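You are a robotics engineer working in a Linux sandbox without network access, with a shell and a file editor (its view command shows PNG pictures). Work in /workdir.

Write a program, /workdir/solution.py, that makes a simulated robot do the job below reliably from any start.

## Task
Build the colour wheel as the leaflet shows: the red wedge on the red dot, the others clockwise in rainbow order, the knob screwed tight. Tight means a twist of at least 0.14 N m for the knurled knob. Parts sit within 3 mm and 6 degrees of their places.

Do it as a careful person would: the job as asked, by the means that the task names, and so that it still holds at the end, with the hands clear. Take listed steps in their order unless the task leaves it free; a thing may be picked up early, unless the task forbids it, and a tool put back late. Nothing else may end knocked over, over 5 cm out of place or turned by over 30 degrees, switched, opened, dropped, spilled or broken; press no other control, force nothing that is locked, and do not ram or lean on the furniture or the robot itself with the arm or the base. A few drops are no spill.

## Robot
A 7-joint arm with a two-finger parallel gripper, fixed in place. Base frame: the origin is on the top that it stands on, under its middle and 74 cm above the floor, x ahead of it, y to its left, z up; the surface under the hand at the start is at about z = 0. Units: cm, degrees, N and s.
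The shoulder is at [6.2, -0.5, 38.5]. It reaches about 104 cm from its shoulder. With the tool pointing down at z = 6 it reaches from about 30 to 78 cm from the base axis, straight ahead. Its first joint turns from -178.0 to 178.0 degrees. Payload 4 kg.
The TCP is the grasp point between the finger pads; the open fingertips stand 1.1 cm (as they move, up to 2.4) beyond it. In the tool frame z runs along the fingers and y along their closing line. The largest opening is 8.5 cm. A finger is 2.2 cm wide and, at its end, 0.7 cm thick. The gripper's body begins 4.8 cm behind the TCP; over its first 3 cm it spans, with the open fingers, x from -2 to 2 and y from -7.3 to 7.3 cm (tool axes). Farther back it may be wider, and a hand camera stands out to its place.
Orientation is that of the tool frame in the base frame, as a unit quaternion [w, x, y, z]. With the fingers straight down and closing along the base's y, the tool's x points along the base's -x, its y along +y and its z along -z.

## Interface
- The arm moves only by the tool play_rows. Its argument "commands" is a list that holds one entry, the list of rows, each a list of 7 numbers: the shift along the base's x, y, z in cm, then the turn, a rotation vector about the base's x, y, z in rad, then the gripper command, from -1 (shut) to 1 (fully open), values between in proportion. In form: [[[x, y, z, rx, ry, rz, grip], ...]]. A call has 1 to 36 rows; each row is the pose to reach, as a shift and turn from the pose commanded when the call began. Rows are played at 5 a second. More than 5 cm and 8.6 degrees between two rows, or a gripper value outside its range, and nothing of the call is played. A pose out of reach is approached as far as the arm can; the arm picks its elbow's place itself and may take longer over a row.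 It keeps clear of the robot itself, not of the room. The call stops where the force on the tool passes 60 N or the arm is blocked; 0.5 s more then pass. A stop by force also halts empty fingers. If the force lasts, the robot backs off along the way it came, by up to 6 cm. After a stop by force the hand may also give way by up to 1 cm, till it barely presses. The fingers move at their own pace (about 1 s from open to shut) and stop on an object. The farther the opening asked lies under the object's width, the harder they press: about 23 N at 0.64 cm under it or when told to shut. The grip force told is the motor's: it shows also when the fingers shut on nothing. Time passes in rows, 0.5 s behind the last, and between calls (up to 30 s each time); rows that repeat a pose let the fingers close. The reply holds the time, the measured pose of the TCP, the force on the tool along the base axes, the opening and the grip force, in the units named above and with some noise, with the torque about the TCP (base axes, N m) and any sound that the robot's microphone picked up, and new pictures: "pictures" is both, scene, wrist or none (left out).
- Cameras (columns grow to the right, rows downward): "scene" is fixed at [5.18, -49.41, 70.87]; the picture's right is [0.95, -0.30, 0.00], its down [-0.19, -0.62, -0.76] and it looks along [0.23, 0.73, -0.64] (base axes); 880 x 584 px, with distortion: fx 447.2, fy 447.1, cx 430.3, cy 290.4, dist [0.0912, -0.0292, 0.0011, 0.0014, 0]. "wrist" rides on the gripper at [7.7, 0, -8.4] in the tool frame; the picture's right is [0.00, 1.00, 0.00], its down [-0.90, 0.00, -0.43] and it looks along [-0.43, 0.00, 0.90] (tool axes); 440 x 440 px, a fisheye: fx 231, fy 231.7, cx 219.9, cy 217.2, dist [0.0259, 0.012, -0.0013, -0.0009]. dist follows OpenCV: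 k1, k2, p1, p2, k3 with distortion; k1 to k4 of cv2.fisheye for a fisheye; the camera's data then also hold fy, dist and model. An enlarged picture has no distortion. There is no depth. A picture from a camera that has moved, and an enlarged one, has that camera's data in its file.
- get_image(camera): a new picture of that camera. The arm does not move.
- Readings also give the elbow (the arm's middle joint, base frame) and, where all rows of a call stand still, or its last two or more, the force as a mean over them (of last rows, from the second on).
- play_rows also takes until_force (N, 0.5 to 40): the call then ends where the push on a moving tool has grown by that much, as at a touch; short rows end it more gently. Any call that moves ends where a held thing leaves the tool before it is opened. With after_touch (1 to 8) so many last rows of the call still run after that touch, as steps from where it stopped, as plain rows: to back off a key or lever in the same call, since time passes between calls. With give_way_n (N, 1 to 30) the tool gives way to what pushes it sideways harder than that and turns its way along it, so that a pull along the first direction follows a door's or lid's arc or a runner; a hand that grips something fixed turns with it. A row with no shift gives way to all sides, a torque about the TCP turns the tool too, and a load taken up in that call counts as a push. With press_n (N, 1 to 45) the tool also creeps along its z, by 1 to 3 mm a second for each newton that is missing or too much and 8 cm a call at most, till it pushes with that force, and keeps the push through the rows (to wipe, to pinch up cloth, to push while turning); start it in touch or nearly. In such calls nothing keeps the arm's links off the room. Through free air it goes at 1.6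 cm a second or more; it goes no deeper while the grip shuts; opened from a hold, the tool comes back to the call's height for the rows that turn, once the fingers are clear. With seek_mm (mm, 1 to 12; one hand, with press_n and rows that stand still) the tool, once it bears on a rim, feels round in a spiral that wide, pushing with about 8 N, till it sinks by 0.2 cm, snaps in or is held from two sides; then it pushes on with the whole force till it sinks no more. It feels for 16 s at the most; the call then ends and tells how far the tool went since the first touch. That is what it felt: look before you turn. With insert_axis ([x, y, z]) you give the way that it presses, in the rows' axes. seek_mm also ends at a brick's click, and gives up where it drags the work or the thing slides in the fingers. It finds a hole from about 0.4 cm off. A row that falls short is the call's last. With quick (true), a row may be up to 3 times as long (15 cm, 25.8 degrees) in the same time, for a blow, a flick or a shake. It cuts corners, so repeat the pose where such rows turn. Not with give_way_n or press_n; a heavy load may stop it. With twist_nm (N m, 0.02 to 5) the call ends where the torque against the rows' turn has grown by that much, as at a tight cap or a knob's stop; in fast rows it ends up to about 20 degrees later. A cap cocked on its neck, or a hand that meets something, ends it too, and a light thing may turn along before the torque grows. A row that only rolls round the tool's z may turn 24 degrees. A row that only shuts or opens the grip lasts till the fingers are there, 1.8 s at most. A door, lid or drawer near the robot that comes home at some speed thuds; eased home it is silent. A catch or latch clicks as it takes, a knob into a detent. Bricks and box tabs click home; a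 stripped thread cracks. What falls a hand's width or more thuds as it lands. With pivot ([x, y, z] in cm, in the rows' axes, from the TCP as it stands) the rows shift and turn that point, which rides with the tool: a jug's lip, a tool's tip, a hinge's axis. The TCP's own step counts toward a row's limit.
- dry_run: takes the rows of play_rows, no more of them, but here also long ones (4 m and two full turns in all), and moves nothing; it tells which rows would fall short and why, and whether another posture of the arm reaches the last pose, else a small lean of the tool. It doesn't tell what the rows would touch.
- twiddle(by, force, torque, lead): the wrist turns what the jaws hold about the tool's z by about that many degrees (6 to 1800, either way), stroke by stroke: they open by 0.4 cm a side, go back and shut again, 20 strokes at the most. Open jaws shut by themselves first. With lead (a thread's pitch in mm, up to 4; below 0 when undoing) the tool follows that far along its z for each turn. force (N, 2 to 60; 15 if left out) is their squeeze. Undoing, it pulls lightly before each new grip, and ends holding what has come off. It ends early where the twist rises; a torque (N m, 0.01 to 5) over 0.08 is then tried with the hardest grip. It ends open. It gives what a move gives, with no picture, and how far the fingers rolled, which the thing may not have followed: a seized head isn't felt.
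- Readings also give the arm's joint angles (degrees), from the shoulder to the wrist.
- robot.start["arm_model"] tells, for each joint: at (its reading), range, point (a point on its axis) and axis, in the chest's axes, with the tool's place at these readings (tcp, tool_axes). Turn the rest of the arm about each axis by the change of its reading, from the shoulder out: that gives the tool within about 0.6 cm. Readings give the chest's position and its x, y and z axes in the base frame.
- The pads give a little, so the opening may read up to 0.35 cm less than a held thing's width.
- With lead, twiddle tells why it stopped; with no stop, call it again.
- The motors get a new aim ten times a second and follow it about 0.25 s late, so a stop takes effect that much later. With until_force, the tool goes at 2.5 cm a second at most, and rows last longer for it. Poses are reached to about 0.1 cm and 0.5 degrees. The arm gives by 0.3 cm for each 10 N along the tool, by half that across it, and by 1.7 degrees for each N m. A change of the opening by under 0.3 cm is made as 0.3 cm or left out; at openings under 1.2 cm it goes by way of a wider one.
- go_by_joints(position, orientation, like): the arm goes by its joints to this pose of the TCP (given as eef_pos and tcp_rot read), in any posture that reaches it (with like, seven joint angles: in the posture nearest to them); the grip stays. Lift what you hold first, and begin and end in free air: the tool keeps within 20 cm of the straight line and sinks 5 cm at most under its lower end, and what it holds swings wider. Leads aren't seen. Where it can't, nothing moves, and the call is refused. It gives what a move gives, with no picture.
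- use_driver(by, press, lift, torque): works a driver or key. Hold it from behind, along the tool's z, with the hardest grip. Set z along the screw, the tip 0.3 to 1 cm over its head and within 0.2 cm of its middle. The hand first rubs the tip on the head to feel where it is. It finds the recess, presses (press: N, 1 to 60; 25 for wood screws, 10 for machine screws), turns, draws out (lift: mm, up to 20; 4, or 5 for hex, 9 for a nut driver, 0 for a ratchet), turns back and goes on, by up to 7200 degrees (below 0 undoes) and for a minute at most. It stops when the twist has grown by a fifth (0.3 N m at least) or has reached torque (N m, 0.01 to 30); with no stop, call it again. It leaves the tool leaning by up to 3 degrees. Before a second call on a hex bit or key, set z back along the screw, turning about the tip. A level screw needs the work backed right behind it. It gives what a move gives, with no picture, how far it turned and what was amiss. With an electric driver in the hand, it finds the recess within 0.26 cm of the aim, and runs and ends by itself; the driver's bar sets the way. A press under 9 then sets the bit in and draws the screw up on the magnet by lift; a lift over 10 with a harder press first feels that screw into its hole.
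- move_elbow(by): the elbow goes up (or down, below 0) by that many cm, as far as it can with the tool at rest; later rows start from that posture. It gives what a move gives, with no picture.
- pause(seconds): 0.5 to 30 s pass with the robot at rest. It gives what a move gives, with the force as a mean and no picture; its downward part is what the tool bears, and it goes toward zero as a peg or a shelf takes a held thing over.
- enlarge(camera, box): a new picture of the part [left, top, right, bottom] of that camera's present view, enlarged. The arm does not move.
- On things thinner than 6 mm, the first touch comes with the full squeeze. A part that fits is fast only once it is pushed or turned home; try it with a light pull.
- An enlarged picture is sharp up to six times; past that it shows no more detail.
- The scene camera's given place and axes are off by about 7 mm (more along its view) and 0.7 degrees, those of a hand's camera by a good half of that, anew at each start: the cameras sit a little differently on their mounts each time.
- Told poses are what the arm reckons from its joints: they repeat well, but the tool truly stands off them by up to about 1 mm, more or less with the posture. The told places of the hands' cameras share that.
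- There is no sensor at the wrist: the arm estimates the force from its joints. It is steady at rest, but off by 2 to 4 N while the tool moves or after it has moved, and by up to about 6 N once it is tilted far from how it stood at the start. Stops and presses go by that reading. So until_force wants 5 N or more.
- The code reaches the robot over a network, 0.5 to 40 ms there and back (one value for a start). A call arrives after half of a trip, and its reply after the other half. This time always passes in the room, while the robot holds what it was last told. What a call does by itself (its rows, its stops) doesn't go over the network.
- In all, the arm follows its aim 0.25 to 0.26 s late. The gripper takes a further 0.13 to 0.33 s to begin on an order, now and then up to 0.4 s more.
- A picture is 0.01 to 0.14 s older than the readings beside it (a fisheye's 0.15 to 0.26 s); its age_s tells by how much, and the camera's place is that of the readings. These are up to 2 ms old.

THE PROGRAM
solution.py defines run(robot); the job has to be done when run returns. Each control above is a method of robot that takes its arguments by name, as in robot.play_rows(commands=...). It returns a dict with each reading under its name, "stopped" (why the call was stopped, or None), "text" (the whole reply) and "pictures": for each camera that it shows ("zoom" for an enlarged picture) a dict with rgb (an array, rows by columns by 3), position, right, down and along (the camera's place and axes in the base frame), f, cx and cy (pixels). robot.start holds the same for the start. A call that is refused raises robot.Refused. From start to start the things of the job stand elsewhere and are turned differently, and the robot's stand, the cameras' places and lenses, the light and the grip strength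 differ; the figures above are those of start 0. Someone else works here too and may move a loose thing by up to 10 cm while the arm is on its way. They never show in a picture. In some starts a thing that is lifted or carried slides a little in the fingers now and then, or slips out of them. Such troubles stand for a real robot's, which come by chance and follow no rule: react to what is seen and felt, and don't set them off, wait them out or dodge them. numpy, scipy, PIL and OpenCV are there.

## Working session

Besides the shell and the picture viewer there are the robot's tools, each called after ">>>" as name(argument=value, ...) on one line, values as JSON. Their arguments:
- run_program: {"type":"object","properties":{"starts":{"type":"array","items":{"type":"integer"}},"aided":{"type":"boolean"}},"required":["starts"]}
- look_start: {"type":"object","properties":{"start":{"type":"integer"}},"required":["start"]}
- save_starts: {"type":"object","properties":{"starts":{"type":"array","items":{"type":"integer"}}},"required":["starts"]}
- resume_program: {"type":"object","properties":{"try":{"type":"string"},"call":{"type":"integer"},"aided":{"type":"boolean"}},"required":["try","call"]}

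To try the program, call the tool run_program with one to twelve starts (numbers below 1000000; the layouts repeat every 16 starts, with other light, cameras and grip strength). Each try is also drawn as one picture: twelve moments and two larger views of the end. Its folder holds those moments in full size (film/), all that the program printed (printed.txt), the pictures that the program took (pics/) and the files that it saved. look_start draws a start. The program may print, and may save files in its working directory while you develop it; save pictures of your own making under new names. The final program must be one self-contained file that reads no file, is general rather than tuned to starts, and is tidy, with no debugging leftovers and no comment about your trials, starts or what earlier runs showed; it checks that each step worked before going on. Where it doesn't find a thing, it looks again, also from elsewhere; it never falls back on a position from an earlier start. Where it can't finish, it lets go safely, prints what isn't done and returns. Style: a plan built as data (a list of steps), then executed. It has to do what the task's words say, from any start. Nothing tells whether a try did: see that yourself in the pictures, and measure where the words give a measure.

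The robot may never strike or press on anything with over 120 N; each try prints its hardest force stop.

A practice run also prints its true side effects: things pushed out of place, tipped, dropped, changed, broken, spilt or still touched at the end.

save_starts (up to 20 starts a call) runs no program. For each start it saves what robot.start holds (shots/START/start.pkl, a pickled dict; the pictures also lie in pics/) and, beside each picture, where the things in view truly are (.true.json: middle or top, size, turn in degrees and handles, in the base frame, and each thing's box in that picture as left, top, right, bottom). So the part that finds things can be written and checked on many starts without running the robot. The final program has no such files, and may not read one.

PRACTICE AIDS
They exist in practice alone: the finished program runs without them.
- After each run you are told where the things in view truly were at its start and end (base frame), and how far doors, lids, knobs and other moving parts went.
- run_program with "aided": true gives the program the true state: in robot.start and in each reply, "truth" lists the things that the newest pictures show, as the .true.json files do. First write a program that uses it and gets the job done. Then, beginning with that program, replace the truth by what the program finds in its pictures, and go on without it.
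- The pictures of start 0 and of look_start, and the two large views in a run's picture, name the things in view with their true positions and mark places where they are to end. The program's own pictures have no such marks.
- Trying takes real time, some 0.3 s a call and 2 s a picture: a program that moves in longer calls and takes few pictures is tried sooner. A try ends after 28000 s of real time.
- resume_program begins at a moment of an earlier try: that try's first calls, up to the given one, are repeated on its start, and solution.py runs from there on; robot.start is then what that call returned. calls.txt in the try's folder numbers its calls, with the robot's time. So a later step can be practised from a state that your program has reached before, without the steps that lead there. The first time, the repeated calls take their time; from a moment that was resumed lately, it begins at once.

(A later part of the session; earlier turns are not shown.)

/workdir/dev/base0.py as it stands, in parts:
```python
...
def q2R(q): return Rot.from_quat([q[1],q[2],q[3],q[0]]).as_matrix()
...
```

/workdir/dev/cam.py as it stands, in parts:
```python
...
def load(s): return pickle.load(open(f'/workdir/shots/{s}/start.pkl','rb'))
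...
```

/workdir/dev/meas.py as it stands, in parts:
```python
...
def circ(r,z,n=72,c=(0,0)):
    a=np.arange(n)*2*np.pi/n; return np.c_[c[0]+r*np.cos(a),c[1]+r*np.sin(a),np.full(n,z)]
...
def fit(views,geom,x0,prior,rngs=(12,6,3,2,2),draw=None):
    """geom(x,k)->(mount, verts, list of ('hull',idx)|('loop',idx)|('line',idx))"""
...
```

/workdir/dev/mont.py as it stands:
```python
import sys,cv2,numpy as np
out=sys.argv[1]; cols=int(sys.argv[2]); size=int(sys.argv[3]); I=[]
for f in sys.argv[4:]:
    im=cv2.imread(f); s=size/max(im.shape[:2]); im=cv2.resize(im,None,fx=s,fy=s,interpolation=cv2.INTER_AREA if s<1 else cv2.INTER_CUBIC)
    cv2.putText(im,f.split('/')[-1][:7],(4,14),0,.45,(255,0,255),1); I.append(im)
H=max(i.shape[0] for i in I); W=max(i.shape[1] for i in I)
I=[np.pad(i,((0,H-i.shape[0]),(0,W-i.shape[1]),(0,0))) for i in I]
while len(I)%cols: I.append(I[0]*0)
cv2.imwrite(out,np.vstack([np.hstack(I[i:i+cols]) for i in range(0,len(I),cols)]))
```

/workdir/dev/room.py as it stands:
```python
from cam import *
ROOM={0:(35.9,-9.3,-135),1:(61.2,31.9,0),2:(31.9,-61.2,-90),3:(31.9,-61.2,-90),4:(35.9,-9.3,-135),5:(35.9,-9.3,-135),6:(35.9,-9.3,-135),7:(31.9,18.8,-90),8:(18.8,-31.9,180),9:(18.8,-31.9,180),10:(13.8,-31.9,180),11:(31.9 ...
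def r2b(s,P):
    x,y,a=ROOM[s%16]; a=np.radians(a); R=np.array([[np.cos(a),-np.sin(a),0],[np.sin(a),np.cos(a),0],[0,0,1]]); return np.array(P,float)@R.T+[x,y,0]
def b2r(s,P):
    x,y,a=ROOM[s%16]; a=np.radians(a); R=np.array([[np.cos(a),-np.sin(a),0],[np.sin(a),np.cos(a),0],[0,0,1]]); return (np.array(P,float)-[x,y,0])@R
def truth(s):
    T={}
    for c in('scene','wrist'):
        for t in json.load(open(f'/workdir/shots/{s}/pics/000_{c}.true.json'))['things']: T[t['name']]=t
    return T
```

View /workdir/pics/m.png

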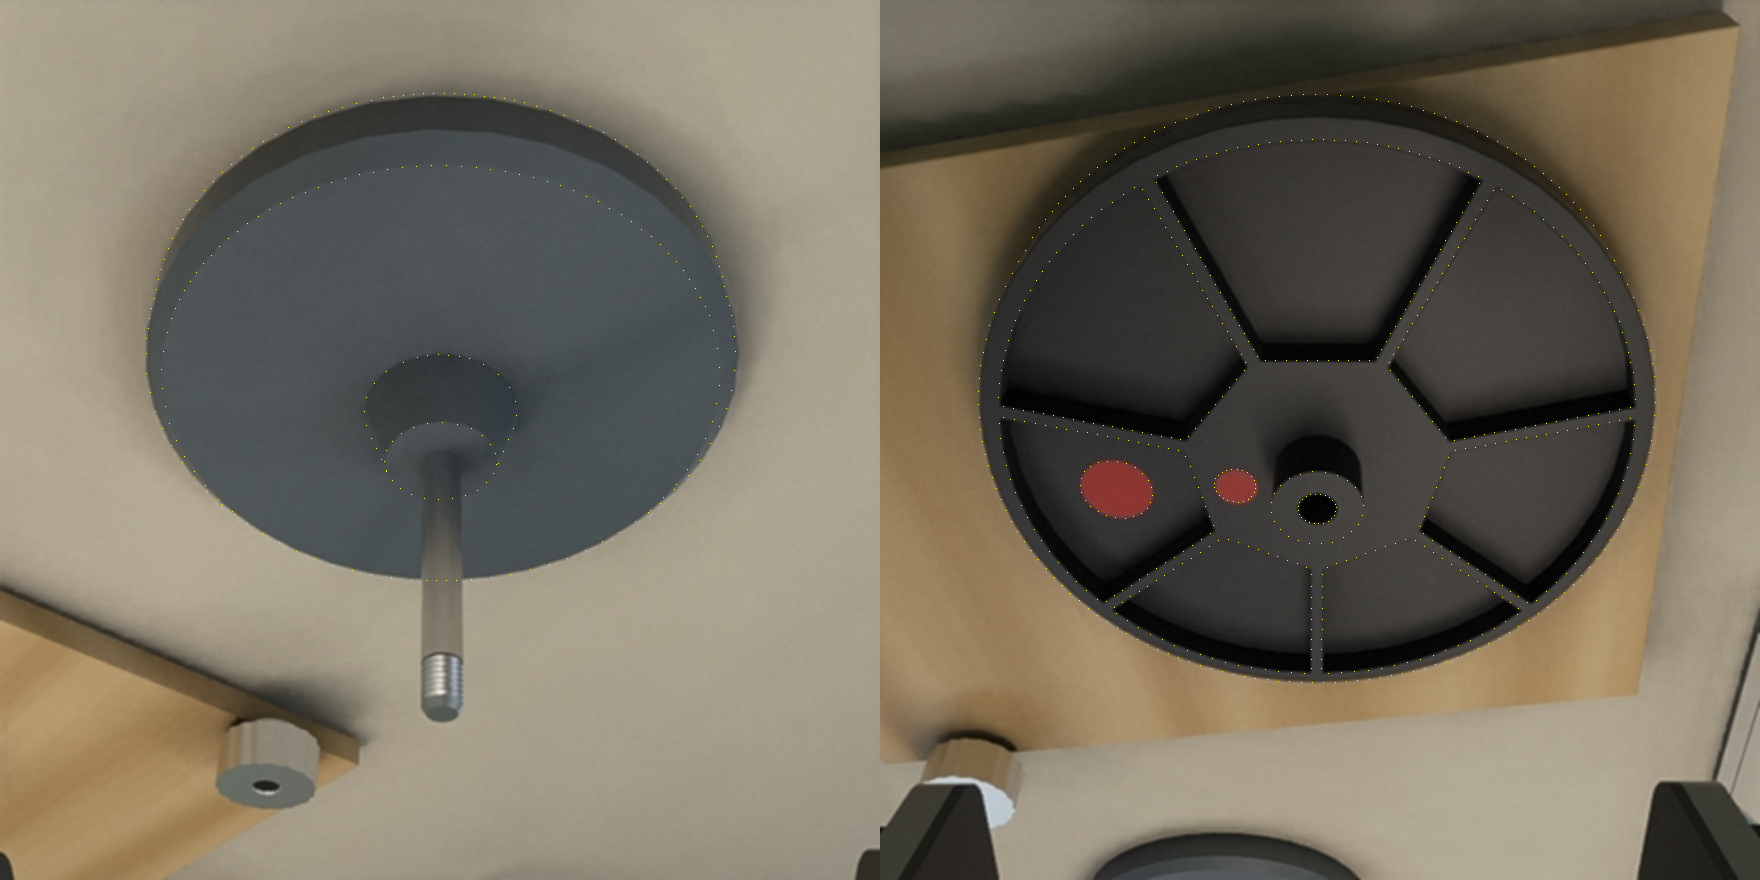

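```bash
cd /workdir/dev; cat > t5.py <<'E'
from meas import *
for run in ('005_start2','007_start1'):
    L=pickle.load(open(f'../runs/{run}/log.pkl','rb'))
    print(run,[ (l[3].T@(l[1]['position']-l[2])).round(2).tolist() for l in L if l[0] in('stand','wheel','green','knob')])
L=[l for l in pickle.load(open('../runs/007_start1/log.pkl','rb')) if l[0]=='green']
def ch(c):
    r=cv2.GaussianBlur(c['rgb'].astype(np.float32),(0,0),.8); return r
V=[(l[1],ch(l[1])) for l in L]
names='rx ry rz tx ty tz wx wy wz yaw ap R off h c'.split()
x0=np.array([0,0,0,0,0,0,57.9,20,1.2,np.radians(-92),3.0,7.3,.235,2,.12]); pr=np.array([.01,.01,.01,.5,.5,.5,1,1,.1,.3,.001,.1,.1,.1,.05])
def outline(ap,R,off,z):
    h=np.pi/7; e=np.array([np.cos(h),np.sin(h)]); n=np.array([np.sin(h),-np.cos(h)])*off
    a=e*(ap-n[0])/e[0]+n; b=e*np.sqrt(R**2-off**2)+n; t=np.linspace(1,-1,9)*np.arctan2(b[1],b[0])
    q=np.vstack([a,np.c_[np.cos(t),np.sin(t)]*R,a*[1,-1]]); return np.c_[q-[5.15,0],np.full(len(q),z)]
def geom(x,k):
    d=dict(zip(names,x)); c=d['c']
    P=np.vstack([outline(d['ap'],d['R'],d['off'],0),outline(d['ap'],d['R'],d['off'],d['h']-c),outline(d['ap']+c,d['R']-c,d['off']+c,d['h'])])
    return x[:6],P@Rot.from_euler('z',d['yaw']).as_matrix().T+[d['wx'],d['wy'],d['wz']],[('hull',np.arange(len(P)))]+([('loop',np.arange(22,33))] if stage else [])
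stage=0
x=fit(V,geom,x0,np.where(np.arange(len(pr))<10,pr,.001),(30,20,10,6))
x=fit(V,geom,x,pr,(6,4,3)); print({n:round(float(v),3) for n,v in zip(names,x)}); stage=1
x=fit(V,geom,x,pr,(3,2,2),draw=(4,)); print({n:round(float(v),3) for n,v in zip(names,x)})
m=x[:6]
L=[l for l in pickle.load(open('../runs/007_start1/log.pkl','rb')) if l[0]=='knob']
V=[(l[1],ch(l[1])) for l in L]
def g2(x,k): 
    P=np.vstack([circ(x[3],x[2],48),circ(x[4],x[2],24)])+[x[0],x[1],0]; return m,P,[('loop',np.arange(48)),('loop',np.arange(48,72))]
print(fit(V,g2,np.array([15.2,23.1,3.2,1.56,.45]),np.array([1,1,.2,.1,.1]),(20,10,6,4)))
E
python3 t5.py; python3 mont.py ../pics/m.png 1 600 ../pics/m.png
```

```text
005_start2 [[7.62, -0.04, -8.52], [7.74, -0.07, -8.48], [7.77, 0.01, -8.49], [7.72, 0.08, -8.48], [7.63, 0.05, -8.5], [7.66, 0.03, -8.5], [7.7, 0.04, -8.51], [7.75, 0.01, -8.49], [7.7, -0.05, -8.5]]
007_start1 [[7.73, -0.07, -8.52], [7.75, 0.03, -8.47], [7.6, -0.04, -8.48], [7.76, -0.07, -8.47], [7.71, -0.06, -8.51], [7.76, -0.01, -8.5], [7.72, -0.07, -8.51]]
median res 0.477 909
median res 0.407 911
{'rx': 0.015, 'ry': 0.021, 'rz': -0.078, 'tx': -0.06, 'ty': 0.024, 'tz': -0.1, 'wx': 57.98, 'wy': 20.091, 'wz': 1.348, 'yaw': -1.686, 'ap': 3.0, 'R': 7.41, 'off': 0.196, 'h': 1.865, 'c': 0.126}
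median res 0.358 1750
{'rx': 0.016, 'ry': 0.008, 'rz': -0.001, 'tx': 0.044, 'ty': 0.065, 'tz': -0.239, 'wx': 57.98, 'wy': 20.105, 'wz': 1.333, 'yaw': -1.608, 'ap': 3.0, 'R': 7.447, 'off': 0.193, 'h': 1.952, 'c': 0.145}
median res 0.996 245
[15.36682729 23.1820873   3.44376394  1.61469051  0.44571568]
```

View /workdir/pics/m.png

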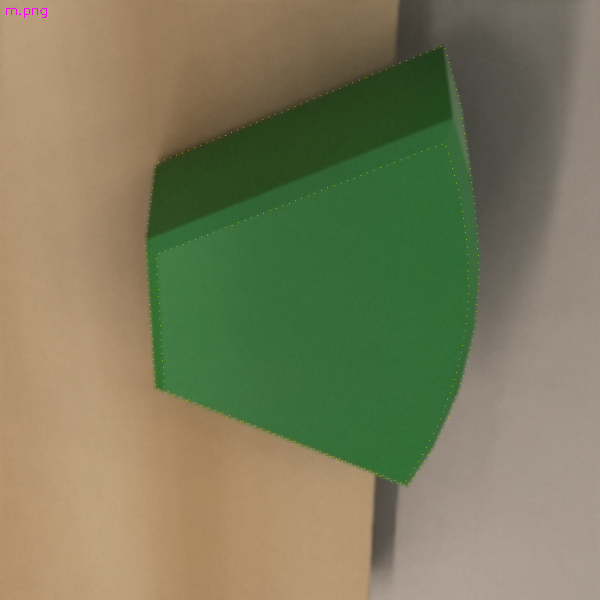

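```bash
cd /workdir/dev; cat > t6.py <<'E'
from meas import *
from base0 import q2R
s,c=.4302,.9027
M=np.array([[0,1,0],[-c,0,-s],[-s,0,c]])
for run in ('005_start2','007_start1'):
    L=pickle.load(open(f'../runs/{run}/log.pkl','rb'))
    for l in L:
        if l[0] not in('stand','wheel','green','knob'): continue
        C=np.array([l[1][k] for k in('right','down','along')]); R=C.T@M
        print(l[0],l[2],(l[1]['position']-l[2]-R@[7.69,0,-8.49]).round(2),np.degrees(Rot.from_matrix(R@l[3].T).as_rotvec()).round(2))
for k in range(16):
    st=load(k); cc=st['pictures']['wrist']; C=np.array([cc[k] for k in('right','down','along')]); R=C.T@M; am=st['arm_model']
    print(k,(cc['position']-st['eef_pos']-R@[7.69,0,-8.49]).round(2),np.degrees(Rot.from_matrix(R@q2R(st['tcp_rot']).T).as_rotvec()).round(2),(np.array(am['tcp'])+st['chest position']-st['eef_pos']).round(2))
E
python3 t6.py
```

```text
stand [ 35.53 -36.91  19.73] [ 0.08 -0.05  0.03] [-0.02 -0.02 -0.  ]
stand [ 34.03 -34.37  19.73] [ 0.05 -0.07  0.  ] [ 0.09 -0.03 -0.05]
stand [ 31.17 -34.43  19.73] [ 0.04 -0.05  0.01] [ 0.08  0.01 -0.05]
stand [ 29.7  -36.91  19.73] [ 0.03 -0.07 -0.01] [ 0.05  0.04 -0.05]
stand [ 31.18 -39.44  19.74] [ 0.02 -0.05 -0.  ] [ 0.12 -0.04 -0.04]
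wheel [ 37.21 -18.3   15.63] [ 0.03 -0.03 -0.  ] [ 0.08 -0.07  0.03]
wheel [ 35.59 -15.51  15.67] [ 0.02 -0.02  0.01] [ 0.12 -0.07  0.01]
wheel [ 37.31 -12.64  15.62] [ 0.02 -0.05  0.01] [0.04 0.01 0.03]
wheel [ 40.55 -12.67  15.64] [ 0.05 -0.03  0.02] [ 0.05 -0.02 -0.06]
green [53.4  20.03  9.44] [0.05 0.08 0.02] [ 0.07 -0.05  0.02]
green [57.86 15.45  9.49] [ 0.03  0.07 -0.03] [ 0.06 -0.03  0.  ]
green [57.96 24.46  9.53] [ 0.04  0.1  -0.  ] [ 0.07 -0.01 -0.02]
green [50.26 19.99  8.8 ] [0.07 0.1  0.01] [ 0.17  0.04 -0.04]
green [59.32 19.98 13.96] [0.03 0.07 0.01] [ 0.14  0.01 -0.02]
knob [16.73 24.42 14.72] [ 0.04  0.05 -0.02] [0.02 0.03 0.03]
knob [13.89 23.04 14.79] [0.03 0.09 0.01] [ 0.08 -0.04 -0.05]
0 [ 0.    0.08 -0.06] [0.04 0.05 0.08] [ 0.01 -0.02  0.01]
1 [0.06 0.08 0.02] [ 0.09 -0.05  0.08] [0.01 0.01 0.  ]
2 [ 0.07 -0.06  0.02] [ 0.08  0.03 -0.06] [0.02 0.01 0.03]
3 [ 0.06 -0.05 -0.01] [ 0.18  0.06 -0.  ] [ 0.01 -0.02 -0.  ]
4 [-0.03  0.    0.04] [-0.06 -0.13  0.01] [-0.01 -0.01  0.01]
5 [0.04 0.05 0.01] [-0.03 -0.04 -0.  ] [ 0.01  0.   -0.01]
6 [-0.   -0.1   0.02] [ 0.07 -0.06 -0.12] [ 0.    0.   -0.01]
7 [ 0.09 -0.01  0.05] [ 0.06 -0.01  0.1 ] [-0.02  0.    0.01]
8 [0.04 0.03 0.01] [ 0.05  0.02 -0.08] [-0.02 -0.03  0.02]
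9 [-0.02  0.03  0.02] [-0.11  0.05 -0.04] [-0.01 -0.01  0.  ]
10 [0.05 0.04 0.01] [0.01 0.05 0.03] [-0.03 -0.02  0.01]
11 [-0.05 -0.   -0.  ] [ 0.06 -0.03  0.07] [-0.03  0.03 -0.01]
12 [ 0.06 -0.11  0.03] [ 0.09 -0.   -0.05] [ 0.   -0.02  0.01]
13 [-0.06  0.05 -0.  ] [-0.04 -0.07  0.05] [-0.02  0.03  0.02]
14 [0.07 0.05 0.01] [ 0.02  0.03 -0.03] [ 0.   -0.02  0.01]
15 [-0.02 -0.04 -0.  ] [ 0.09 -0.02 -0.11] [ 0.01  0.02 -0.02]
```

```bash
cd /workdir; df -h . | tail -1; cat > dev/p1_core.py <<'E'
"""Builds the colour wheel: bush, wheel, seven wedges and the knob go onto the spindle stand.

Lengths are in cm. A pose is a 4 x 4 matrix. A part's own frame has z along its axis and the origin
at its middle; a wedge's x points to its arc and the wheel's x to its red dots.
"""
from itertools import combinations, product

import cv2
import numpy as np
from scipy.optimize import least_squares
from scipy.spatial.transform import Rotation

X, Y, Z = np.eye(3)


class Trouble(Exception):
    """A step did not work out; the text says why."""


# ---------------------------------------------------------------- poses

def pose(rotation=None, position=(0, 0, 0)):
    result = np.eye(4)
    if rotation is not None:
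        result[:3, :3] = rotation
    result[:3, 3] = position
    return result


def at(x=0.0, y=0.0, z=0.0):
    return pose(None, (x, y, z))


def about(axis, degrees):
    return pose(Rotation.from_rotvec(np.radians(degrees) * np.asarray(axis, float)).as_matrix())


def inverse(frame):
    return pose(frame[:3, :3].T, -frame[:3, :3].T @ frame[:3, 3])


def shifted(frame, shift):
    return pose(frame[:3, :3], frame[:3, 3] + shift)


def nudged(frame, step):
    """The frame shifted by step[:3] and turned by step[3:] (rad), both in its own axes."""
    return frame @ pose(cv2.Rodrigues(np.array(step[3:6], float))[0], step[:3])


def placed(frame, points):
    return np.asarray(points) @ frame[:3, :3].T + frame[:3, 3]


def unit(vectors):
    return vectors / (np.linalg.norm(vectors, axis=-1, keepdims=True) + 1e-12)


def angle(a, b):
    return float(np.degrees(np.arccos(np.clip(unit(a) @ unit(b), -1, 1))))


def bearing(vector):
    return float(np.degrees(np.arctan2(vector[1], vector[0])))


def distance(a, b):
    return float(np.linalg.norm(a[:3, 3] - b[:3, 3]))


def turn_between(a, b):
    """The rotation vector, in base axes, that takes frame a's axes to frame b's."""
    return Rotation.from_matrix(b[:3, :3] @ a[:3, :3].T).as_rotvec()


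def with_axis(frame, axis):
    """The frame turned the short way until its z lies along the axis."""
    swing = about(unit(np.cross(frame[:3, 2], axis)), angle(frame[:3, 2], axis))
    return pose(swing[:3, :3] @ frame[:3, :3], frame[:3, 3])


def ring(radius, z, count=48, x=0.0):
    turn = np.arange(count) * 2 * np.pi / count
    return np.c_[x + radius * np.cos(turn), radius * np.sin(turn), np.full(count, z)]


def drum(radius, low, high, count=48):
    return np.vstack([ring(radius, low, count), ring(radius, high, count)])


def block(xs, ys, zs):
    return np.array(list(product(xs, ys, zs)), float)


# ---------------------------------------------------------------- the robot's build

SHOULDER = np.array([6.0, 0.0, 38.5])
UPPER_ARM, FOREARM, WRIST_TO_TCP = 42.08, 31.43, 30.96
JOINT_LOW = np.array([-168, -115, -165, 12, -160, -111, -160])
JOINT_HIGH = np.array([168, 115, 165, 142, 160, 111, 160])
SWIVELS = (0, 15, -15, 30, -30, 45, -45, 60, -60)
WIDEST = 8.5
DOWN = pose(np.diag([-1.0, 1.0, -1.0]))


def fingertip(width):
    """How far the fingertips stand beyond the TCP at this opening."""
    return float(np.sqrt(5.715 ** 2 - (width / 2 - 0.47) ** 2) - 3.25)


def hand_balls(width):
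    """Balls (x, y, z, radius in the tool frame) that cover the hand at this opening."""
    half, tip = width / 2, fingertip(width)
    knuckle, crank = np.array([half + 2.2, tip - 5.0]), np.array([6.2, -6.4 - 0.3 * width])
    side = [(x, half + 0.36, tip - 0.36, 0.36) for x in (-0.76, 0, 0.76)]
    side += [(x, half + 0.63, tip - back, 0.63) for x in (-0.5, 0.5) for back in (1.3, 2.2, 3.1)]
    side += [(x, half + 0.8, tip - 4.6, 0.95) for x in (-1.0, 1.0)]
    side += [(x, *spot, 0.95) for x in (-0.6, 0.6) for spot in np.linspace(knuckle, crank, 4)]
    side += [(0, 1.3, -6.8, 2.0), (0, 2.5, -9.0, 2.2), (6.0, 3.0, -15.3, 2.3)]
    middle = [(0, 0, z, 4.0) for z in (-12.5, -16, -20, -24)]
    middle += [(-4, 0, -9.8, 2.1), (-4, 0, -11.3, 2.1), (5.3, 0, -11.5, 1.2), (8.3, 0, -10, 2.2),
               (6, 0, -15.3, 2.3)]
    return np.vstack([side, np.array(side) * [1, -1, 1, 1], middle])


def spin(degrees, first, second):
    result = np.eye(3)
    cos, sin = np.cos(np.radians(degrees)), np.sin(np.radians(degrees))
    result[[first, second, first, second], [first, second, second, first]] = cos, cos, -sin, sin
    return result


def forward(joints):
    """The tool's pose at these joint angles, and balls that cover the arm."""
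    upper = spin(joints[0], 0, 1) @ spin(joints[1], 2, 0)
    fore = upper @ spin(-joints[2], 0, 1) @ spin(joints[3], 2, 0)
    tool = fore @ spin(-joints[4], 0, 1) @ spin(joints[5], 2, 0) @ spin(180 - joints[6], 0, 1)
    elbow = SHOULDER + UPPER_ARM * upper[:, 2]
    wrist = elbow + FOREARM * fore[:, 2]
    spots = np.vstack([np.linspace(SHOULDER, elbow, 9)[5:], np.linspace(elbow, wrist, 9)[1:]])
    radii = [5, 5, 5.5, 6.5, 5.5, 5, 5, 5, 5, 5, 5, 5.5]
    return pose(tool, wrist + WRIST_TO_TCP * tool[:, 2]), np.c_[spots, radii]


def backward(tool, swivel, flipped=False):
    """Joint angles that reach the pose with the third joint at swivel, or None."""
    wrist = tool[:3, 3] - WRIST_TO_TCP * tool[:3, 2] - SHOULDER
    cos = (wrist @ wrist - UPPER_ARM ** 2 - FOREARM ** 2) / (2 * UPPER_ARM * FOREARM)
    if abs(cos) > 1:
        return None
    bend = np.degrees(np.arccos(cos))
    fore = spin(-swivel, 0, 1) @ spin(bend, 2, 0)
    reach = UPPER_ARM * Z + FOREARM * fore[:, 2]
    if np.hypot(*wrist[:2]) <= abs(reach[1]):
        return None
    out = np.sqrt(wrist[:2] @ wrist[:2] - reach[1] ** 2)
    heading = bearing(wrist) - bearing((out, reach[1]))
    lean = bearing((wrist[2], out)) - bearing((reach[2], reach[0]))
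    rest = (spin(heading, 0, 1) @ spin(lean, 2, 0) @ fore).T @ tool[:3, :3] @ spin(180, 0, 1)
    roll, pitch, twist = -bearing(rest[:, 2]), angle(rest[:, 2], Z), -bearing(rest[2] * [-1, 1, 0])
    if flipped:
        roll, pitch, twist = roll + 180, -pitch, twist + 180
    joints = (np.array([heading, lean, swivel, bend, roll, pitch, twist]) + 180) % 360 - 180
    return joints if np.all((joints >= JOINT_LOW) & (joints <= JOINT_HIGH)) else None


# ---------------------------------------------------------------- what is in the way

FACETS = unit(np.vstack([ring(1, -1, 28), ring(1, 0, 28), ring(1, 1, 28), Z, -Z]))
BOARD_TOP = 1.2
MOUNT = [block((-9, 12.6), (-14, 22.8), (7.0, 10.3)), drum(11.8, 0, 8), drum(5.5, 8, 40) + [6, 0, 0],
         drum(5.5, 8, 12) + [-5.5, 19, 0], drum(4, 8, 120) + [-5.5, 19, 0]]
# The bench frame has its origin under the middle of the wedge board and y towards the wall.
FURNITURE = {
    "cabinet": block((-90, 36), (7, 40), (56.5, 130)),
    "back wall": block((-90, 90), (35, 60), (0, 130)),
    "side wall": block((-110, -82), (-90, 40), (0, 130)),
    "tub": block((12.8, 38), (-9, 26), (0, 7.6)),
    "cloth": block((-85, -67), (1, 28), (0, 7.5)),
    "leaflet": np.vstack([block((-51, -2), (14.5, 38), (0, 1)), block((-51, -2), (33, 38), (28,))]),
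}


class Obstacles:
    """Convex solids, each kept as the planes that enclose it."""

    def __init__(self, solids):
        normals = [FACETS @ frame[:3, :3].T for frame, _ in solids]
        self.limits = np.array([(placed(frame, points) @ facets.T).max(0)
                                for (frame, points), facets in zip(solids, normals)])
        self.normals = np.vstack(normals)

    def gap(self, balls, frame=None):
        """The least distance from the balls to a solid or to the bench top."""
        middles = balls[:, :3] if frame is None else placed(frame, balls[:, :3])
        outside = (middles @ self.normals.T).reshape(len(balls), *self.limits.shape) - self.limits
        return float((np.minimum(outside.max(2).min(1), middles[:, 2]) - balls[:, 3]).min())


def posture(path, obstacles, near):
    """The handiest joint angles from which the arm can follow the path, and their cost; or None."""
    best = None
    for swivel in SWIVELS:
        if best is not None and abs(swivel) / 10 > best[1]:
            break
        for flipped in (False, True):
            chain = [backward(tool, swivel, flipped) for tool in path]
            if any(joints is None for joints in chain):
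                continue
            if len(chain) > 1 and np.abs(np.diff(chain, axis=0)).max() > 40:
                continue
            gap = min(obstacles.gap(forward(joints)[1]) for joints in chain)
            margin = np.minimum(chain - JOINT_LOW, JOINT_HIGH - chain).min()
            cost = (abs(swivel) / 10 + max(0, 3 - gap) + max(0, 10 - margin) / 5
                    + max(0, 15 - np.abs(chain)[:, 5].min()) / 5
                    + max(0, abs(chain[0][4]) - 70) / 20 + np.abs(chain[0] - near).max() / 90)
            if gap > 0.3 and (best is None or cost < best[1]):
                best = chain[0], cost
    return best


# ---------------------------------------------------------------- moving

class Arm:
    """The robot's controls in terms of poses."""

    def __init__(self, robot):
        self.robot = robot
        self.opening = WIDEST
        self.note(robot.start)

    def note(self, reply):
        w, x, y, z = reply["tcp_rot"]
        self.tool = pose(Rotation.from_quat([x, y, z, w]).as_matrix(), reply["eef_pos"])
        self.joints = np.array(reply["joint angles"], float)
        self.width = reply["grip_width"]
        self.force = np.array(reply["wrist_force"], float)
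        self.reply = reply
        return reply

    def call(self, control, **arguments):
        try:
            return self.note(getattr(self.robot, control)(**arguments))
        except self.robot.Refused as refusal:
            raise Trouble(f"{control} was refused: {refusal}") from refusal

    def rows(self, steps):
        grip = float(np.clip(2 * self.opening / WIDEST - 1, -1, 1))
        return [[[*map(float, step), grip] for step in steps]]

    def play(self, steps, **options):
        return self.call("play_rows", commands=self.rows(steps), **options)

    def way_to(self, target):
        return np.r_[target[:3, 3] - self.tool[:3, 3], turn_between(self.tool, target)]

    def slide(self, target, pace=1.5, **options):
        """Goes straight to the target at pace cm a row. Gives the reason if it was stopped."""
        way = self.way_to(target)
        count = max(np.linalg.norm(way[:3]) / pace, np.linalg.norm(way[3:]) / 0.07)
        count = int(np.clip(np.ceil(count), 1, 35))
        shares = [*np.arange(1, count + 1) / count, 1]
        return self.play([way * share for share in shares], **options)["stopped"]

    def move(self, target, pace=1.5):
        """Goes straight to the target through free air."""
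        stopped = self.slide(target, pace)
        if stopped or distance(self.tool, target) > 0.8:
            raise Trouble(f"a move fell short: {stopped or 'out of reach'}")

    def settle(self, target):
        """Takes out what is left between the tool and a target close by."""
        for _ in range(3):
            way = self.way_to(target)
            if np.linalg.norm(way[:3]) < 0.025 and np.linalg.norm(way[3:]) < 0.004:
                return
            self.move(target, 0.6)

    def can_slide(self, target):
        try:
            answer = self.robot.dry_run(commands=self.rows([self.way_to(target)]))
        except self.robot.Refused:
            return False
        return "would fall short" not in answer["text"]

    def grip(self, opening):
        self.opening = opening
        self.play([np.zeros(6)] * 3)

    def jump(self, target, joints):
        x, y, z, w = Rotation.from_matrix(target[:3, :3]).as_quat()
        reply = self.call("go_by_joints", position=target[:3, 3].tolist(),
                          orientation=[float(w), float(x), float(y), float(z)], like=joints.tolist())
        if reply["stopped"]:
            raise Trouble(f"a move fell short: {reply['stopped']}")

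    def travel(self, target, joints, obstacles, balls):
        """Goes by its joints to the target, by way of higher postures if something is in the way."""

        def gap(angles):
            tool, arm = forward(angles)
            return min(obstacles.gap(balls, tool), obstacles.gap(arm) + 1.5)

        def is_free(start, end):
            count = int(np.abs(end - start).max() / 3) + 3
            gaps = np.array([gap(angles) for angles in np.linspace(start, end, count)])
            return gaps.min() >= min(1.5, gaps[0] - 0.1, gaps[-1] - 0.1)

        def detours(tool, angles):
            outward = unit((tool[:3, 3] - SHOULDER) * [1, 1, 0])
            found = [backward(shifted(tool, rise * Z + out * outward), angles[2], angles[5] < 0)
                     for rise, out in ((5, 0), (5, 6), (5, -8), (10, 0), (10, 10), (10, -15))]
            found.append(np.array([angles[0], 8, 0, 122, 0, 50, angles[6]]))
            return [via for via in found if via is not None]

        start = self.joints
        first, last = detours(self.tool, start), detours(target, joints)
        routes = [[]] + [[via] for via in first + last] + [list(pair) for pair in product(first, last)]
        for route in routes:
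            stops = [start, *route, joints]
            if all(is_free(a, b) for a, b in zip(stops, stops[1:])):
                break
        else:
            raise Trouble("no free way for the arm")
        legs = [angles for a, b in zip(stops, stops[1:])
                for angles in np.linspace(a, b, int(abs(b[0] - a[0]) / 60) + 2)[1:]]
        for angles in legs[:-1]:
            self.jump(forward(angles)[0], angles)
        self.jump(target, joints)
E
cat > dev/p2_view.py <<'E'


# ---------------------------------------------------------------- pictures

def camera_pose(picture):
    axes = np.array([picture["right"], picture["down"], picture["along"]], float).T
    return pose(Rotation.from_matrix(axes).as_matrix(), picture["position"])


class View:
    """A picture with its camera's pose, and the hand's pose and opening when it was taken."""

    def __init__(self, picture, camera, tool=None, width=WIDEST):
        self.picture, self.camera, self.tool, self.width = picture, camera, tool, width
        self.rgb = np.asarray(picture["rgb"])
        self.smooth = cv2.GaussianBlur(self.rgb.astype(np.float32), (0, 0), 0.9)
        self.focal = np.array([picture["f"], picture.get("fy", picture["f"])], float)
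        self.middle = np.array([picture["cx"], picture["cy"]], float)
        self.eye = camera[:3, 3]

    def pixels(self, points, camera=None):
        camera = self.camera if camera is None else camera
        local = (np.asarray(points) - camera[:3, 3]) @ camera[:3, :3]
        flat = local[..., :2] / np.maximum(local[..., 2:], 1e-3)
        model = self.picture.get("model")
        if model in ("fisheye", "radial"):
            k = self.picture["dist"]
            off = np.linalg.norm(flat, axis=-1, keepdims=True) + 1e-9
            if model == "fisheye":
                bent = np.arctan(off)
                flat = flat / off * bent * np.polyval([*k[3::-1], 1], bent ** 2)
            else:
                flat = flat * np.polyval([k[1], k[0], 1], np.minimum(off, 1.7) ** 2)
        return flat * self.focal + self.middle

    def rays(self, pixels):
        """Directions through pixels of an enlarged picture, which has no distortion."""
        flat = (np.asarray(pixels, float) - self.middle) / self.focal
        return unit(np.concatenate([flat, np.ones_like(flat[..., :1])], -1) @ self.camera[:3, :3].T)

    def on_level(self, pixels, z):
        rays = self.rays(pixels)
        return self.eye + rays * (z - self.eye[2]) / rays[..., 2:]

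    def inside(self, pixels, margin=2):
        size = np.array(self.rgb.shape[1::-1])
        return np.all((pixels >= margin) & (pixels <= size - 1 - margin), axis=-1)


def sample(image, pixels):
    pixels = pixels.astype(np.float32)
    return cv2.remap(image, pixels[..., 0], pixels[..., 1], cv2.INTER_LINEAR,
                     borderMode=cv2.BORDER_REPLICATE)


class Eyes:
    """Takes pictures. The hand camera's pose comes from the tool's pose and its mounting."""

    def __init__(self, arm):
        self.arm = arm
        picture = arm.robot.start["pictures"]["wrist"]
        self.lens = View(picture, camera_pose(picture))
        self.mounting = inverse(arm.tool) @ self.lens.camera

    def from_hand(self, picture):
        return View(picture, self.arm.tool @ self.mounting, self.arm.tool, self.arm.width)

    def wide(self):
        return self.from_hand(self.arm.robot.get_image(camera="wrist")["pictures"]["wrist"])

    def scene(self):
        picture = self.arm.robot.get_image(camera="scene")["pictures"]["scene"]
        return View(picture, camera_pose(picture))

    def close_up(self, points):
        """An enlarged picture from the hand that takes in these points."""
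        size = self.lens.rgb.shape[0]
        pixels = np.clip(self.lens.pixels(points, self.arm.tool @ self.mounting), 0, size)
        half = float(np.clip(np.ptp(pixels, axis=0).max() / 2, size / 12, size / 2))
        middle = np.clip((pixels.min(0) + pixels.max(0)) / 2, half, size - half)
        box = np.clip(np.r_[middle - half, middle + half], 0, size).tolist()
        return self.from_hand(self.arm.robot.enlarge(camera="wrist", box=box)["pictures"]["zoom"])
E
cat > dev/dbg.py <<'E'


# ---- development only
import pickle, time
LOG=[]; TAG=['']
_fh=Eyes.from_hand
def _from_hand(self,picture):
    v=_fh(self,picture); LOG.append(dict(tag=TAG[0],tool=v.tool,mounting=self.mounting.copy(),width=v.width,t=self.arm.reply['t'],kind='wrist' if picture.get('model')=='fisheye' else 'zoom')); return v
Eyes.from_hand=_from_hand
def save_log(): pickle.dump(LOG,open('views.pkl','wb'))
np.set_printoptions(precision=2,suppress=True,linewidth=200)
E
cat > dev/t7.py <<'E'
exec(open('p1_core.py').read())
rng=np.random.default_rng(0)
for i in range(5):
    q=rng.uniform(JOINT_LOW*.5+10,JOINT_HIGH*.5); q[1]=abs(q[1]); T,_=forward(q); print(q.round(1),backward(T,q[2],q[5]<0))
print(forward([23.6,27.6,-15.8,77.3,7.4,76.1,140.5])[0].round(2))
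E
cd dev; python3 t7.py
```

```text
/dev/vda        252G  1.5G   80G   2% /
[ 26.6  19.2 -66.1  16.9  52.   46.7  21. ] [ 26.6399466   19.17239505 -66.14910379  16.90901995  51.99053588
  46.68831331  20.99536637]
[ 41.3   9.6  72.4  60.9 -69.6  41.1 -65. ] [ 41.26045664   9.5806241   72.43622569  60.87194548 -69.58922497
  41.09783194 -64.9621637 ]
[ 41.3  29.1  61.3  45.8 -25.   -2.8 -65.8] [ 41.28556054  29.05615984  61.29273296  45.78036711 -25.04321642
  -2.80859066 -65.75204933]
[-54.4  22.9  27.8  49.8 -12.4  55.2  77.1] [-54.36324231  22.91556354  27.81437429  49.84618113 -12.44836686
  55.21820351  77.12530082]
[ 34.3  20.8  34.2  37.4 -49.7  27.4   8.8] [ 34.31563355  20.79822401  34.20924324  37.39067832 -49.73552425
  27.37032236   8.80314837]
[[-1.    0.   -0.   47.4 ]
 [ 0.    1.    0.   27.23]
 [ 0.    0.   -1.   37.29]
 [ 0.    0.    0.    1.  ]]
```

```bash
cd /workdir/dev; cat > t8.py <<'E'
exec(open('p1_core.py').read()); exec(open('p2_view.py').read())
from room import load,r2b
I=[]
for s in range(16):
    st=load(s); u,v=np.meshgrid(np.arange(-80,40,.4),np.arange(30,-30,-.4)); P=r2b(s,np.stack([u,v,u*0+1.5],-1)); row=[]
    for c in ('scene','wrist'):
        p=st['pictures'][c]; V=View(p,camera_pose(p)); px=V.pixels(P); row.append(sample(V.rgb,px)*V.inside(px)[...,None])
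    im=np.hstack(row).astype(np.uint8); cv2.putText(im,str(s),(3,15),0,.6,(255,0,0),2); I.append(im)
I+= [I[0]*0]*2
cv2.imwrite('../pics/m.png',np.vstack([np.hstack(I[i:i+3]) for i in range(0,18,3)])[:,:,::-1])
E
python3 t8.py
```

```text
(no output)
```

View /workdir/pics/m.png

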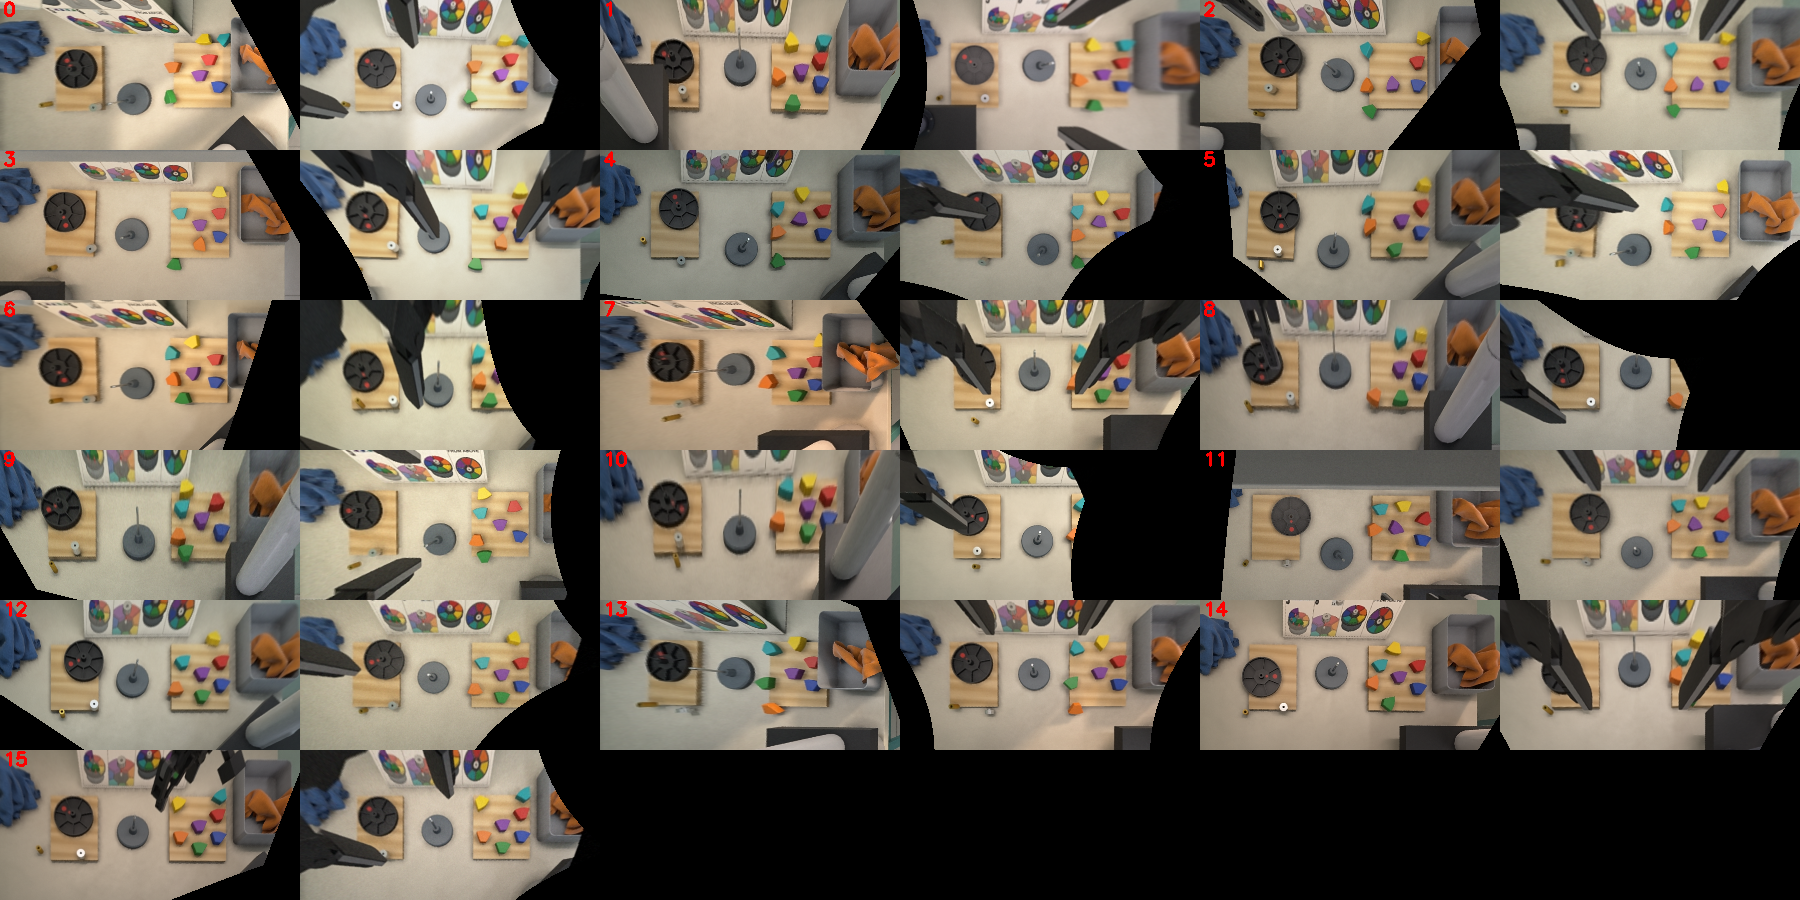

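```bash
cd /workdir; cat > dev/p3_parts.py <<'E'


# ---------------------------------------------------------------- the parts

COLOURS = ("red", "orange", "yellow", "green", "teal", "blue", "purple")
SECTOR = 360 / len(COLOURS)
POCKET_RADIUS = 5.15
POCKET_FLOOR, WHEEL_TOP, HUB_TOP = 0.5, 1.2, 2.6
CONE_TOP, SPINDLE_TOP = 3.0, 9.3


def sector(inner, outer, inset, z):
    """The outline of a wedge or a pocket, about the wheel's axis."""
    half = np.radians(SECTOR / 2)
    heel = (inner, inner * np.tan(half) - inset / np.cos(half))
    arc = np.linspace(1, -1, 9) * (half - np.arcsin(inset / outer))
    flat = np.vstack([heel, np.c_[np.cos(arc), np.sin(arc)] * outer, (heel[0], -heel[1])])
    return np.c_[flat, np.full(len(flat), z)]


WEDGE = np.vstack([sector(3.0, 7.3, 0.23, -1), sector(3.0, 7.3, 0.23, 0.88),
                   sector(3.13, 7.17, 0.36, 1)]) - POCKET_RADIUS * X
STAND = np.vstack([drum(6.5, 0, 1.2, 72), ring(6.1, 1.6, 72)])
SOLIDS = {
    "stand": [STAND, drum(1.7, 1.6, CONE_TOP), drum(0.5, CONE_TOP, SPINDLE_TOP)],
    "bush": [drum(1.0, -1.25, 1.25)],
    "wheel": [drum(7.8, 0, WHEEL_TOP, 72), drum(1.05, WHEEL_TOP, HUB_TOP)],
    "knob": [drum(1.6, -1, 1)],
    **{colour: [WEDGE] for colour in COLOURS},
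}
BOARDS = [block((-11.5, 11.5), (-13, 13), (0, BOARD_TOP)), block((-59.5, -40.5), (-13, 13), (0, BOARD_TOP))]


class Bench:
    """What is known of the workplace: the bench frame and where each part was last seen."""

    def __init__(self, frame):
        self.frame = frame
        self.parts = {}

    def obstacles(self, without=(), extra=()):
        solids = [(np.eye(4), points) for points in MOUNT]
        solids += [(self.frame, points) for points in (*FURNITURE.values(), *BOARDS)]
        solids += [(frame, points) for name, frame in self.parts.items() if name not in without
                   for points in SOLIDS[name]]
        return Obstacles(solids + list(extra))


def viewpoint(arm, eyes, obstacles, point, reach, others=(), apart=28, lift=2.5):
    """A tool pose and posture from which the hand's camera sees the point from about reach cm,
    along a line that differs from those to the other eye points."""
    outward = unit((point - SHOULDER) * [1, 1, 0])
    across = np.cross(outward, Z)
    balls = hand_balls(arm.opening)
    options = []
    for yaw, lean, side, farther in product(range(0, 360, 30), (0, 15, -15, 30, -30, 45, -45, -60),
                                            (0, 0.3, -0.3), (1, 1.3, 1.7)):
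        tool = about(across, lean) @ about(Z, yaw) @ DOWN
        sight = tool[:3, :3] @ unit(np.array([-0.33, side, 1]))
        eye = point - reach * farther * sight
        tool[:3, 3] = eye - tool[:3, :3] @ eyes.mounting[:3, 3]
        slant = angle(sight, -Z)
        if slant < 65 and all(angle(sight, point - other) > apart for other in others):
            roll = np.degrees(np.linalg.norm(turn_between(arm.tool, tool)))
            options.append((abs(lean) / 20 + max(0, slant - 30) / 10 + 4 * (farther - 1) + abs(side) + roll / 120,
                            tool, eye))
    best = None
    for cost, tool, eye in sorted(options, key=lambda option: option[0]):
        if best is not None and cost > best[0] - 0.3:
            break
        line = np.linspace(point + 5 * unit(eye - point), eye, 12)
        if obstacles.gap(balls, tool) < lift or obstacles.gap(np.c_[line, np.full(12, 0.7)]) < 0:
            continue
        found = posture([tool], obstacles, arm.joints)
        if found and (best is None or cost + found[1] < best[0]):
            best = cost + found[1], tool, found[0]
    if best is None:
        raise Trouble("no viewpoint within reach")
    return best[1:]
E
cat > dev/exp_collect.py <<'E'
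ROOM={0:(35.9,-9.3,-135),1:(61.2,31.9,0),2:(31.9,-61.2,-90),3:(31.9,-61.2,-90),4:(35.9,-9.3,-135),5:(35.9,-9.3,-135),6:(35.9,-9.3,-135),7:(31.9,18.8,-90),8:(18.8,-31.9,180),9:(18.8,-31.9,180),10:(13.8,-31.9,180),11:(31.9,18.8,-90),12:(35.9,-9.3,-135),13:(31.9,23.8,-90),14:(31.9,18.8,-90),15:(35.9,-9.3,-135)}
def run(robot):
    arm=Arm(robot); eyes=Eyes(arm)
    T={t['name']:t for t in robot.start['truth']}
    b=np.array(T['blue wedge']['centre'])
    x,y,a=min(ROOM.values(),key=lambda r:np.linalg.norm(placed(at(r[0],r[1])@about(Z,r[2]),[7.5,-4.5,2.2])-b))
    bench=Bench(at(x,y)@about(Z,a))
    for n,t in T.items():
        k=n.split()[0] if 'wedge' in n else n.split()[-1]
        if k in SOLIDS and 'board' not in n:
            c=np.array(t['centre']); c[2]=t['foot_top_z'][0] if k in('stand','wheel') else c[2]
            bench.parts[k]=at(*c)@about(Z,t['yaw']+90)
    obs=bench.obstacles(); t0=time.time()
    def look(tag,P,reach,rad,others=(),**kw):
        TAG[0]=tag
        try:
            c=time.time(); tool,q=viewpoint(arm,eyes,obs,P,reach,others,**kw); c=time.time()-c
            arm.travel(tool,q,obs,hand_balls(8.5))
            v=eyes.close_up(np.vstack([ring(rad,-1),ring(rad,1.5)])+P); print(tag,round(c,1),round(time.time()-t0),arm.reply['t'],tool[:3,3],round(angle(tool[:3,2],-Z)),arm.joints); return v
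        except Trouble as e: print(tag,'TROUBLE',e)
    def many(tag,P,reach,rad,n):
        o=[]
        for i in range(n):
            v=look(tag,P,reach,rad,o)
            if v: o.append(v.eye)
    many('wedges',placed(bench.frame,[-1,0,2]),34,20,2)
    W=[c for c in COLOURS if T[c+' wedge']['tilt']][:2] or ['orange']
    for c in W: many(c,bench.parts[c][:3,3],18,4.2,2)
    many('stand',bench.parts['stand'][:3,3]+2*Z,26,8.5,3)
    many('left',placed(bench.frame,[-52,-4,2]),34,20,2)
    many('knob',bench.parts['knob'][:3,3],17,3,3)
    many('bush',bench.parts['bush'][:3,3],17,3,3)
    many('wheel',bench.parts['wheel'][:3,3]+Z,23,9,2)
    save_log()
E
cat > dev/mk.sh <<'E'
#!/bin/bash
cd /workdir/dev; cat p[0-9]_*.py "$@" > ../solution.py; python3 -m py_compile ../solution.py
E
chmod +x dev/mk.sh; dev/mk.sh dbg.py exp_collect.py
```

```text
(no output)
```

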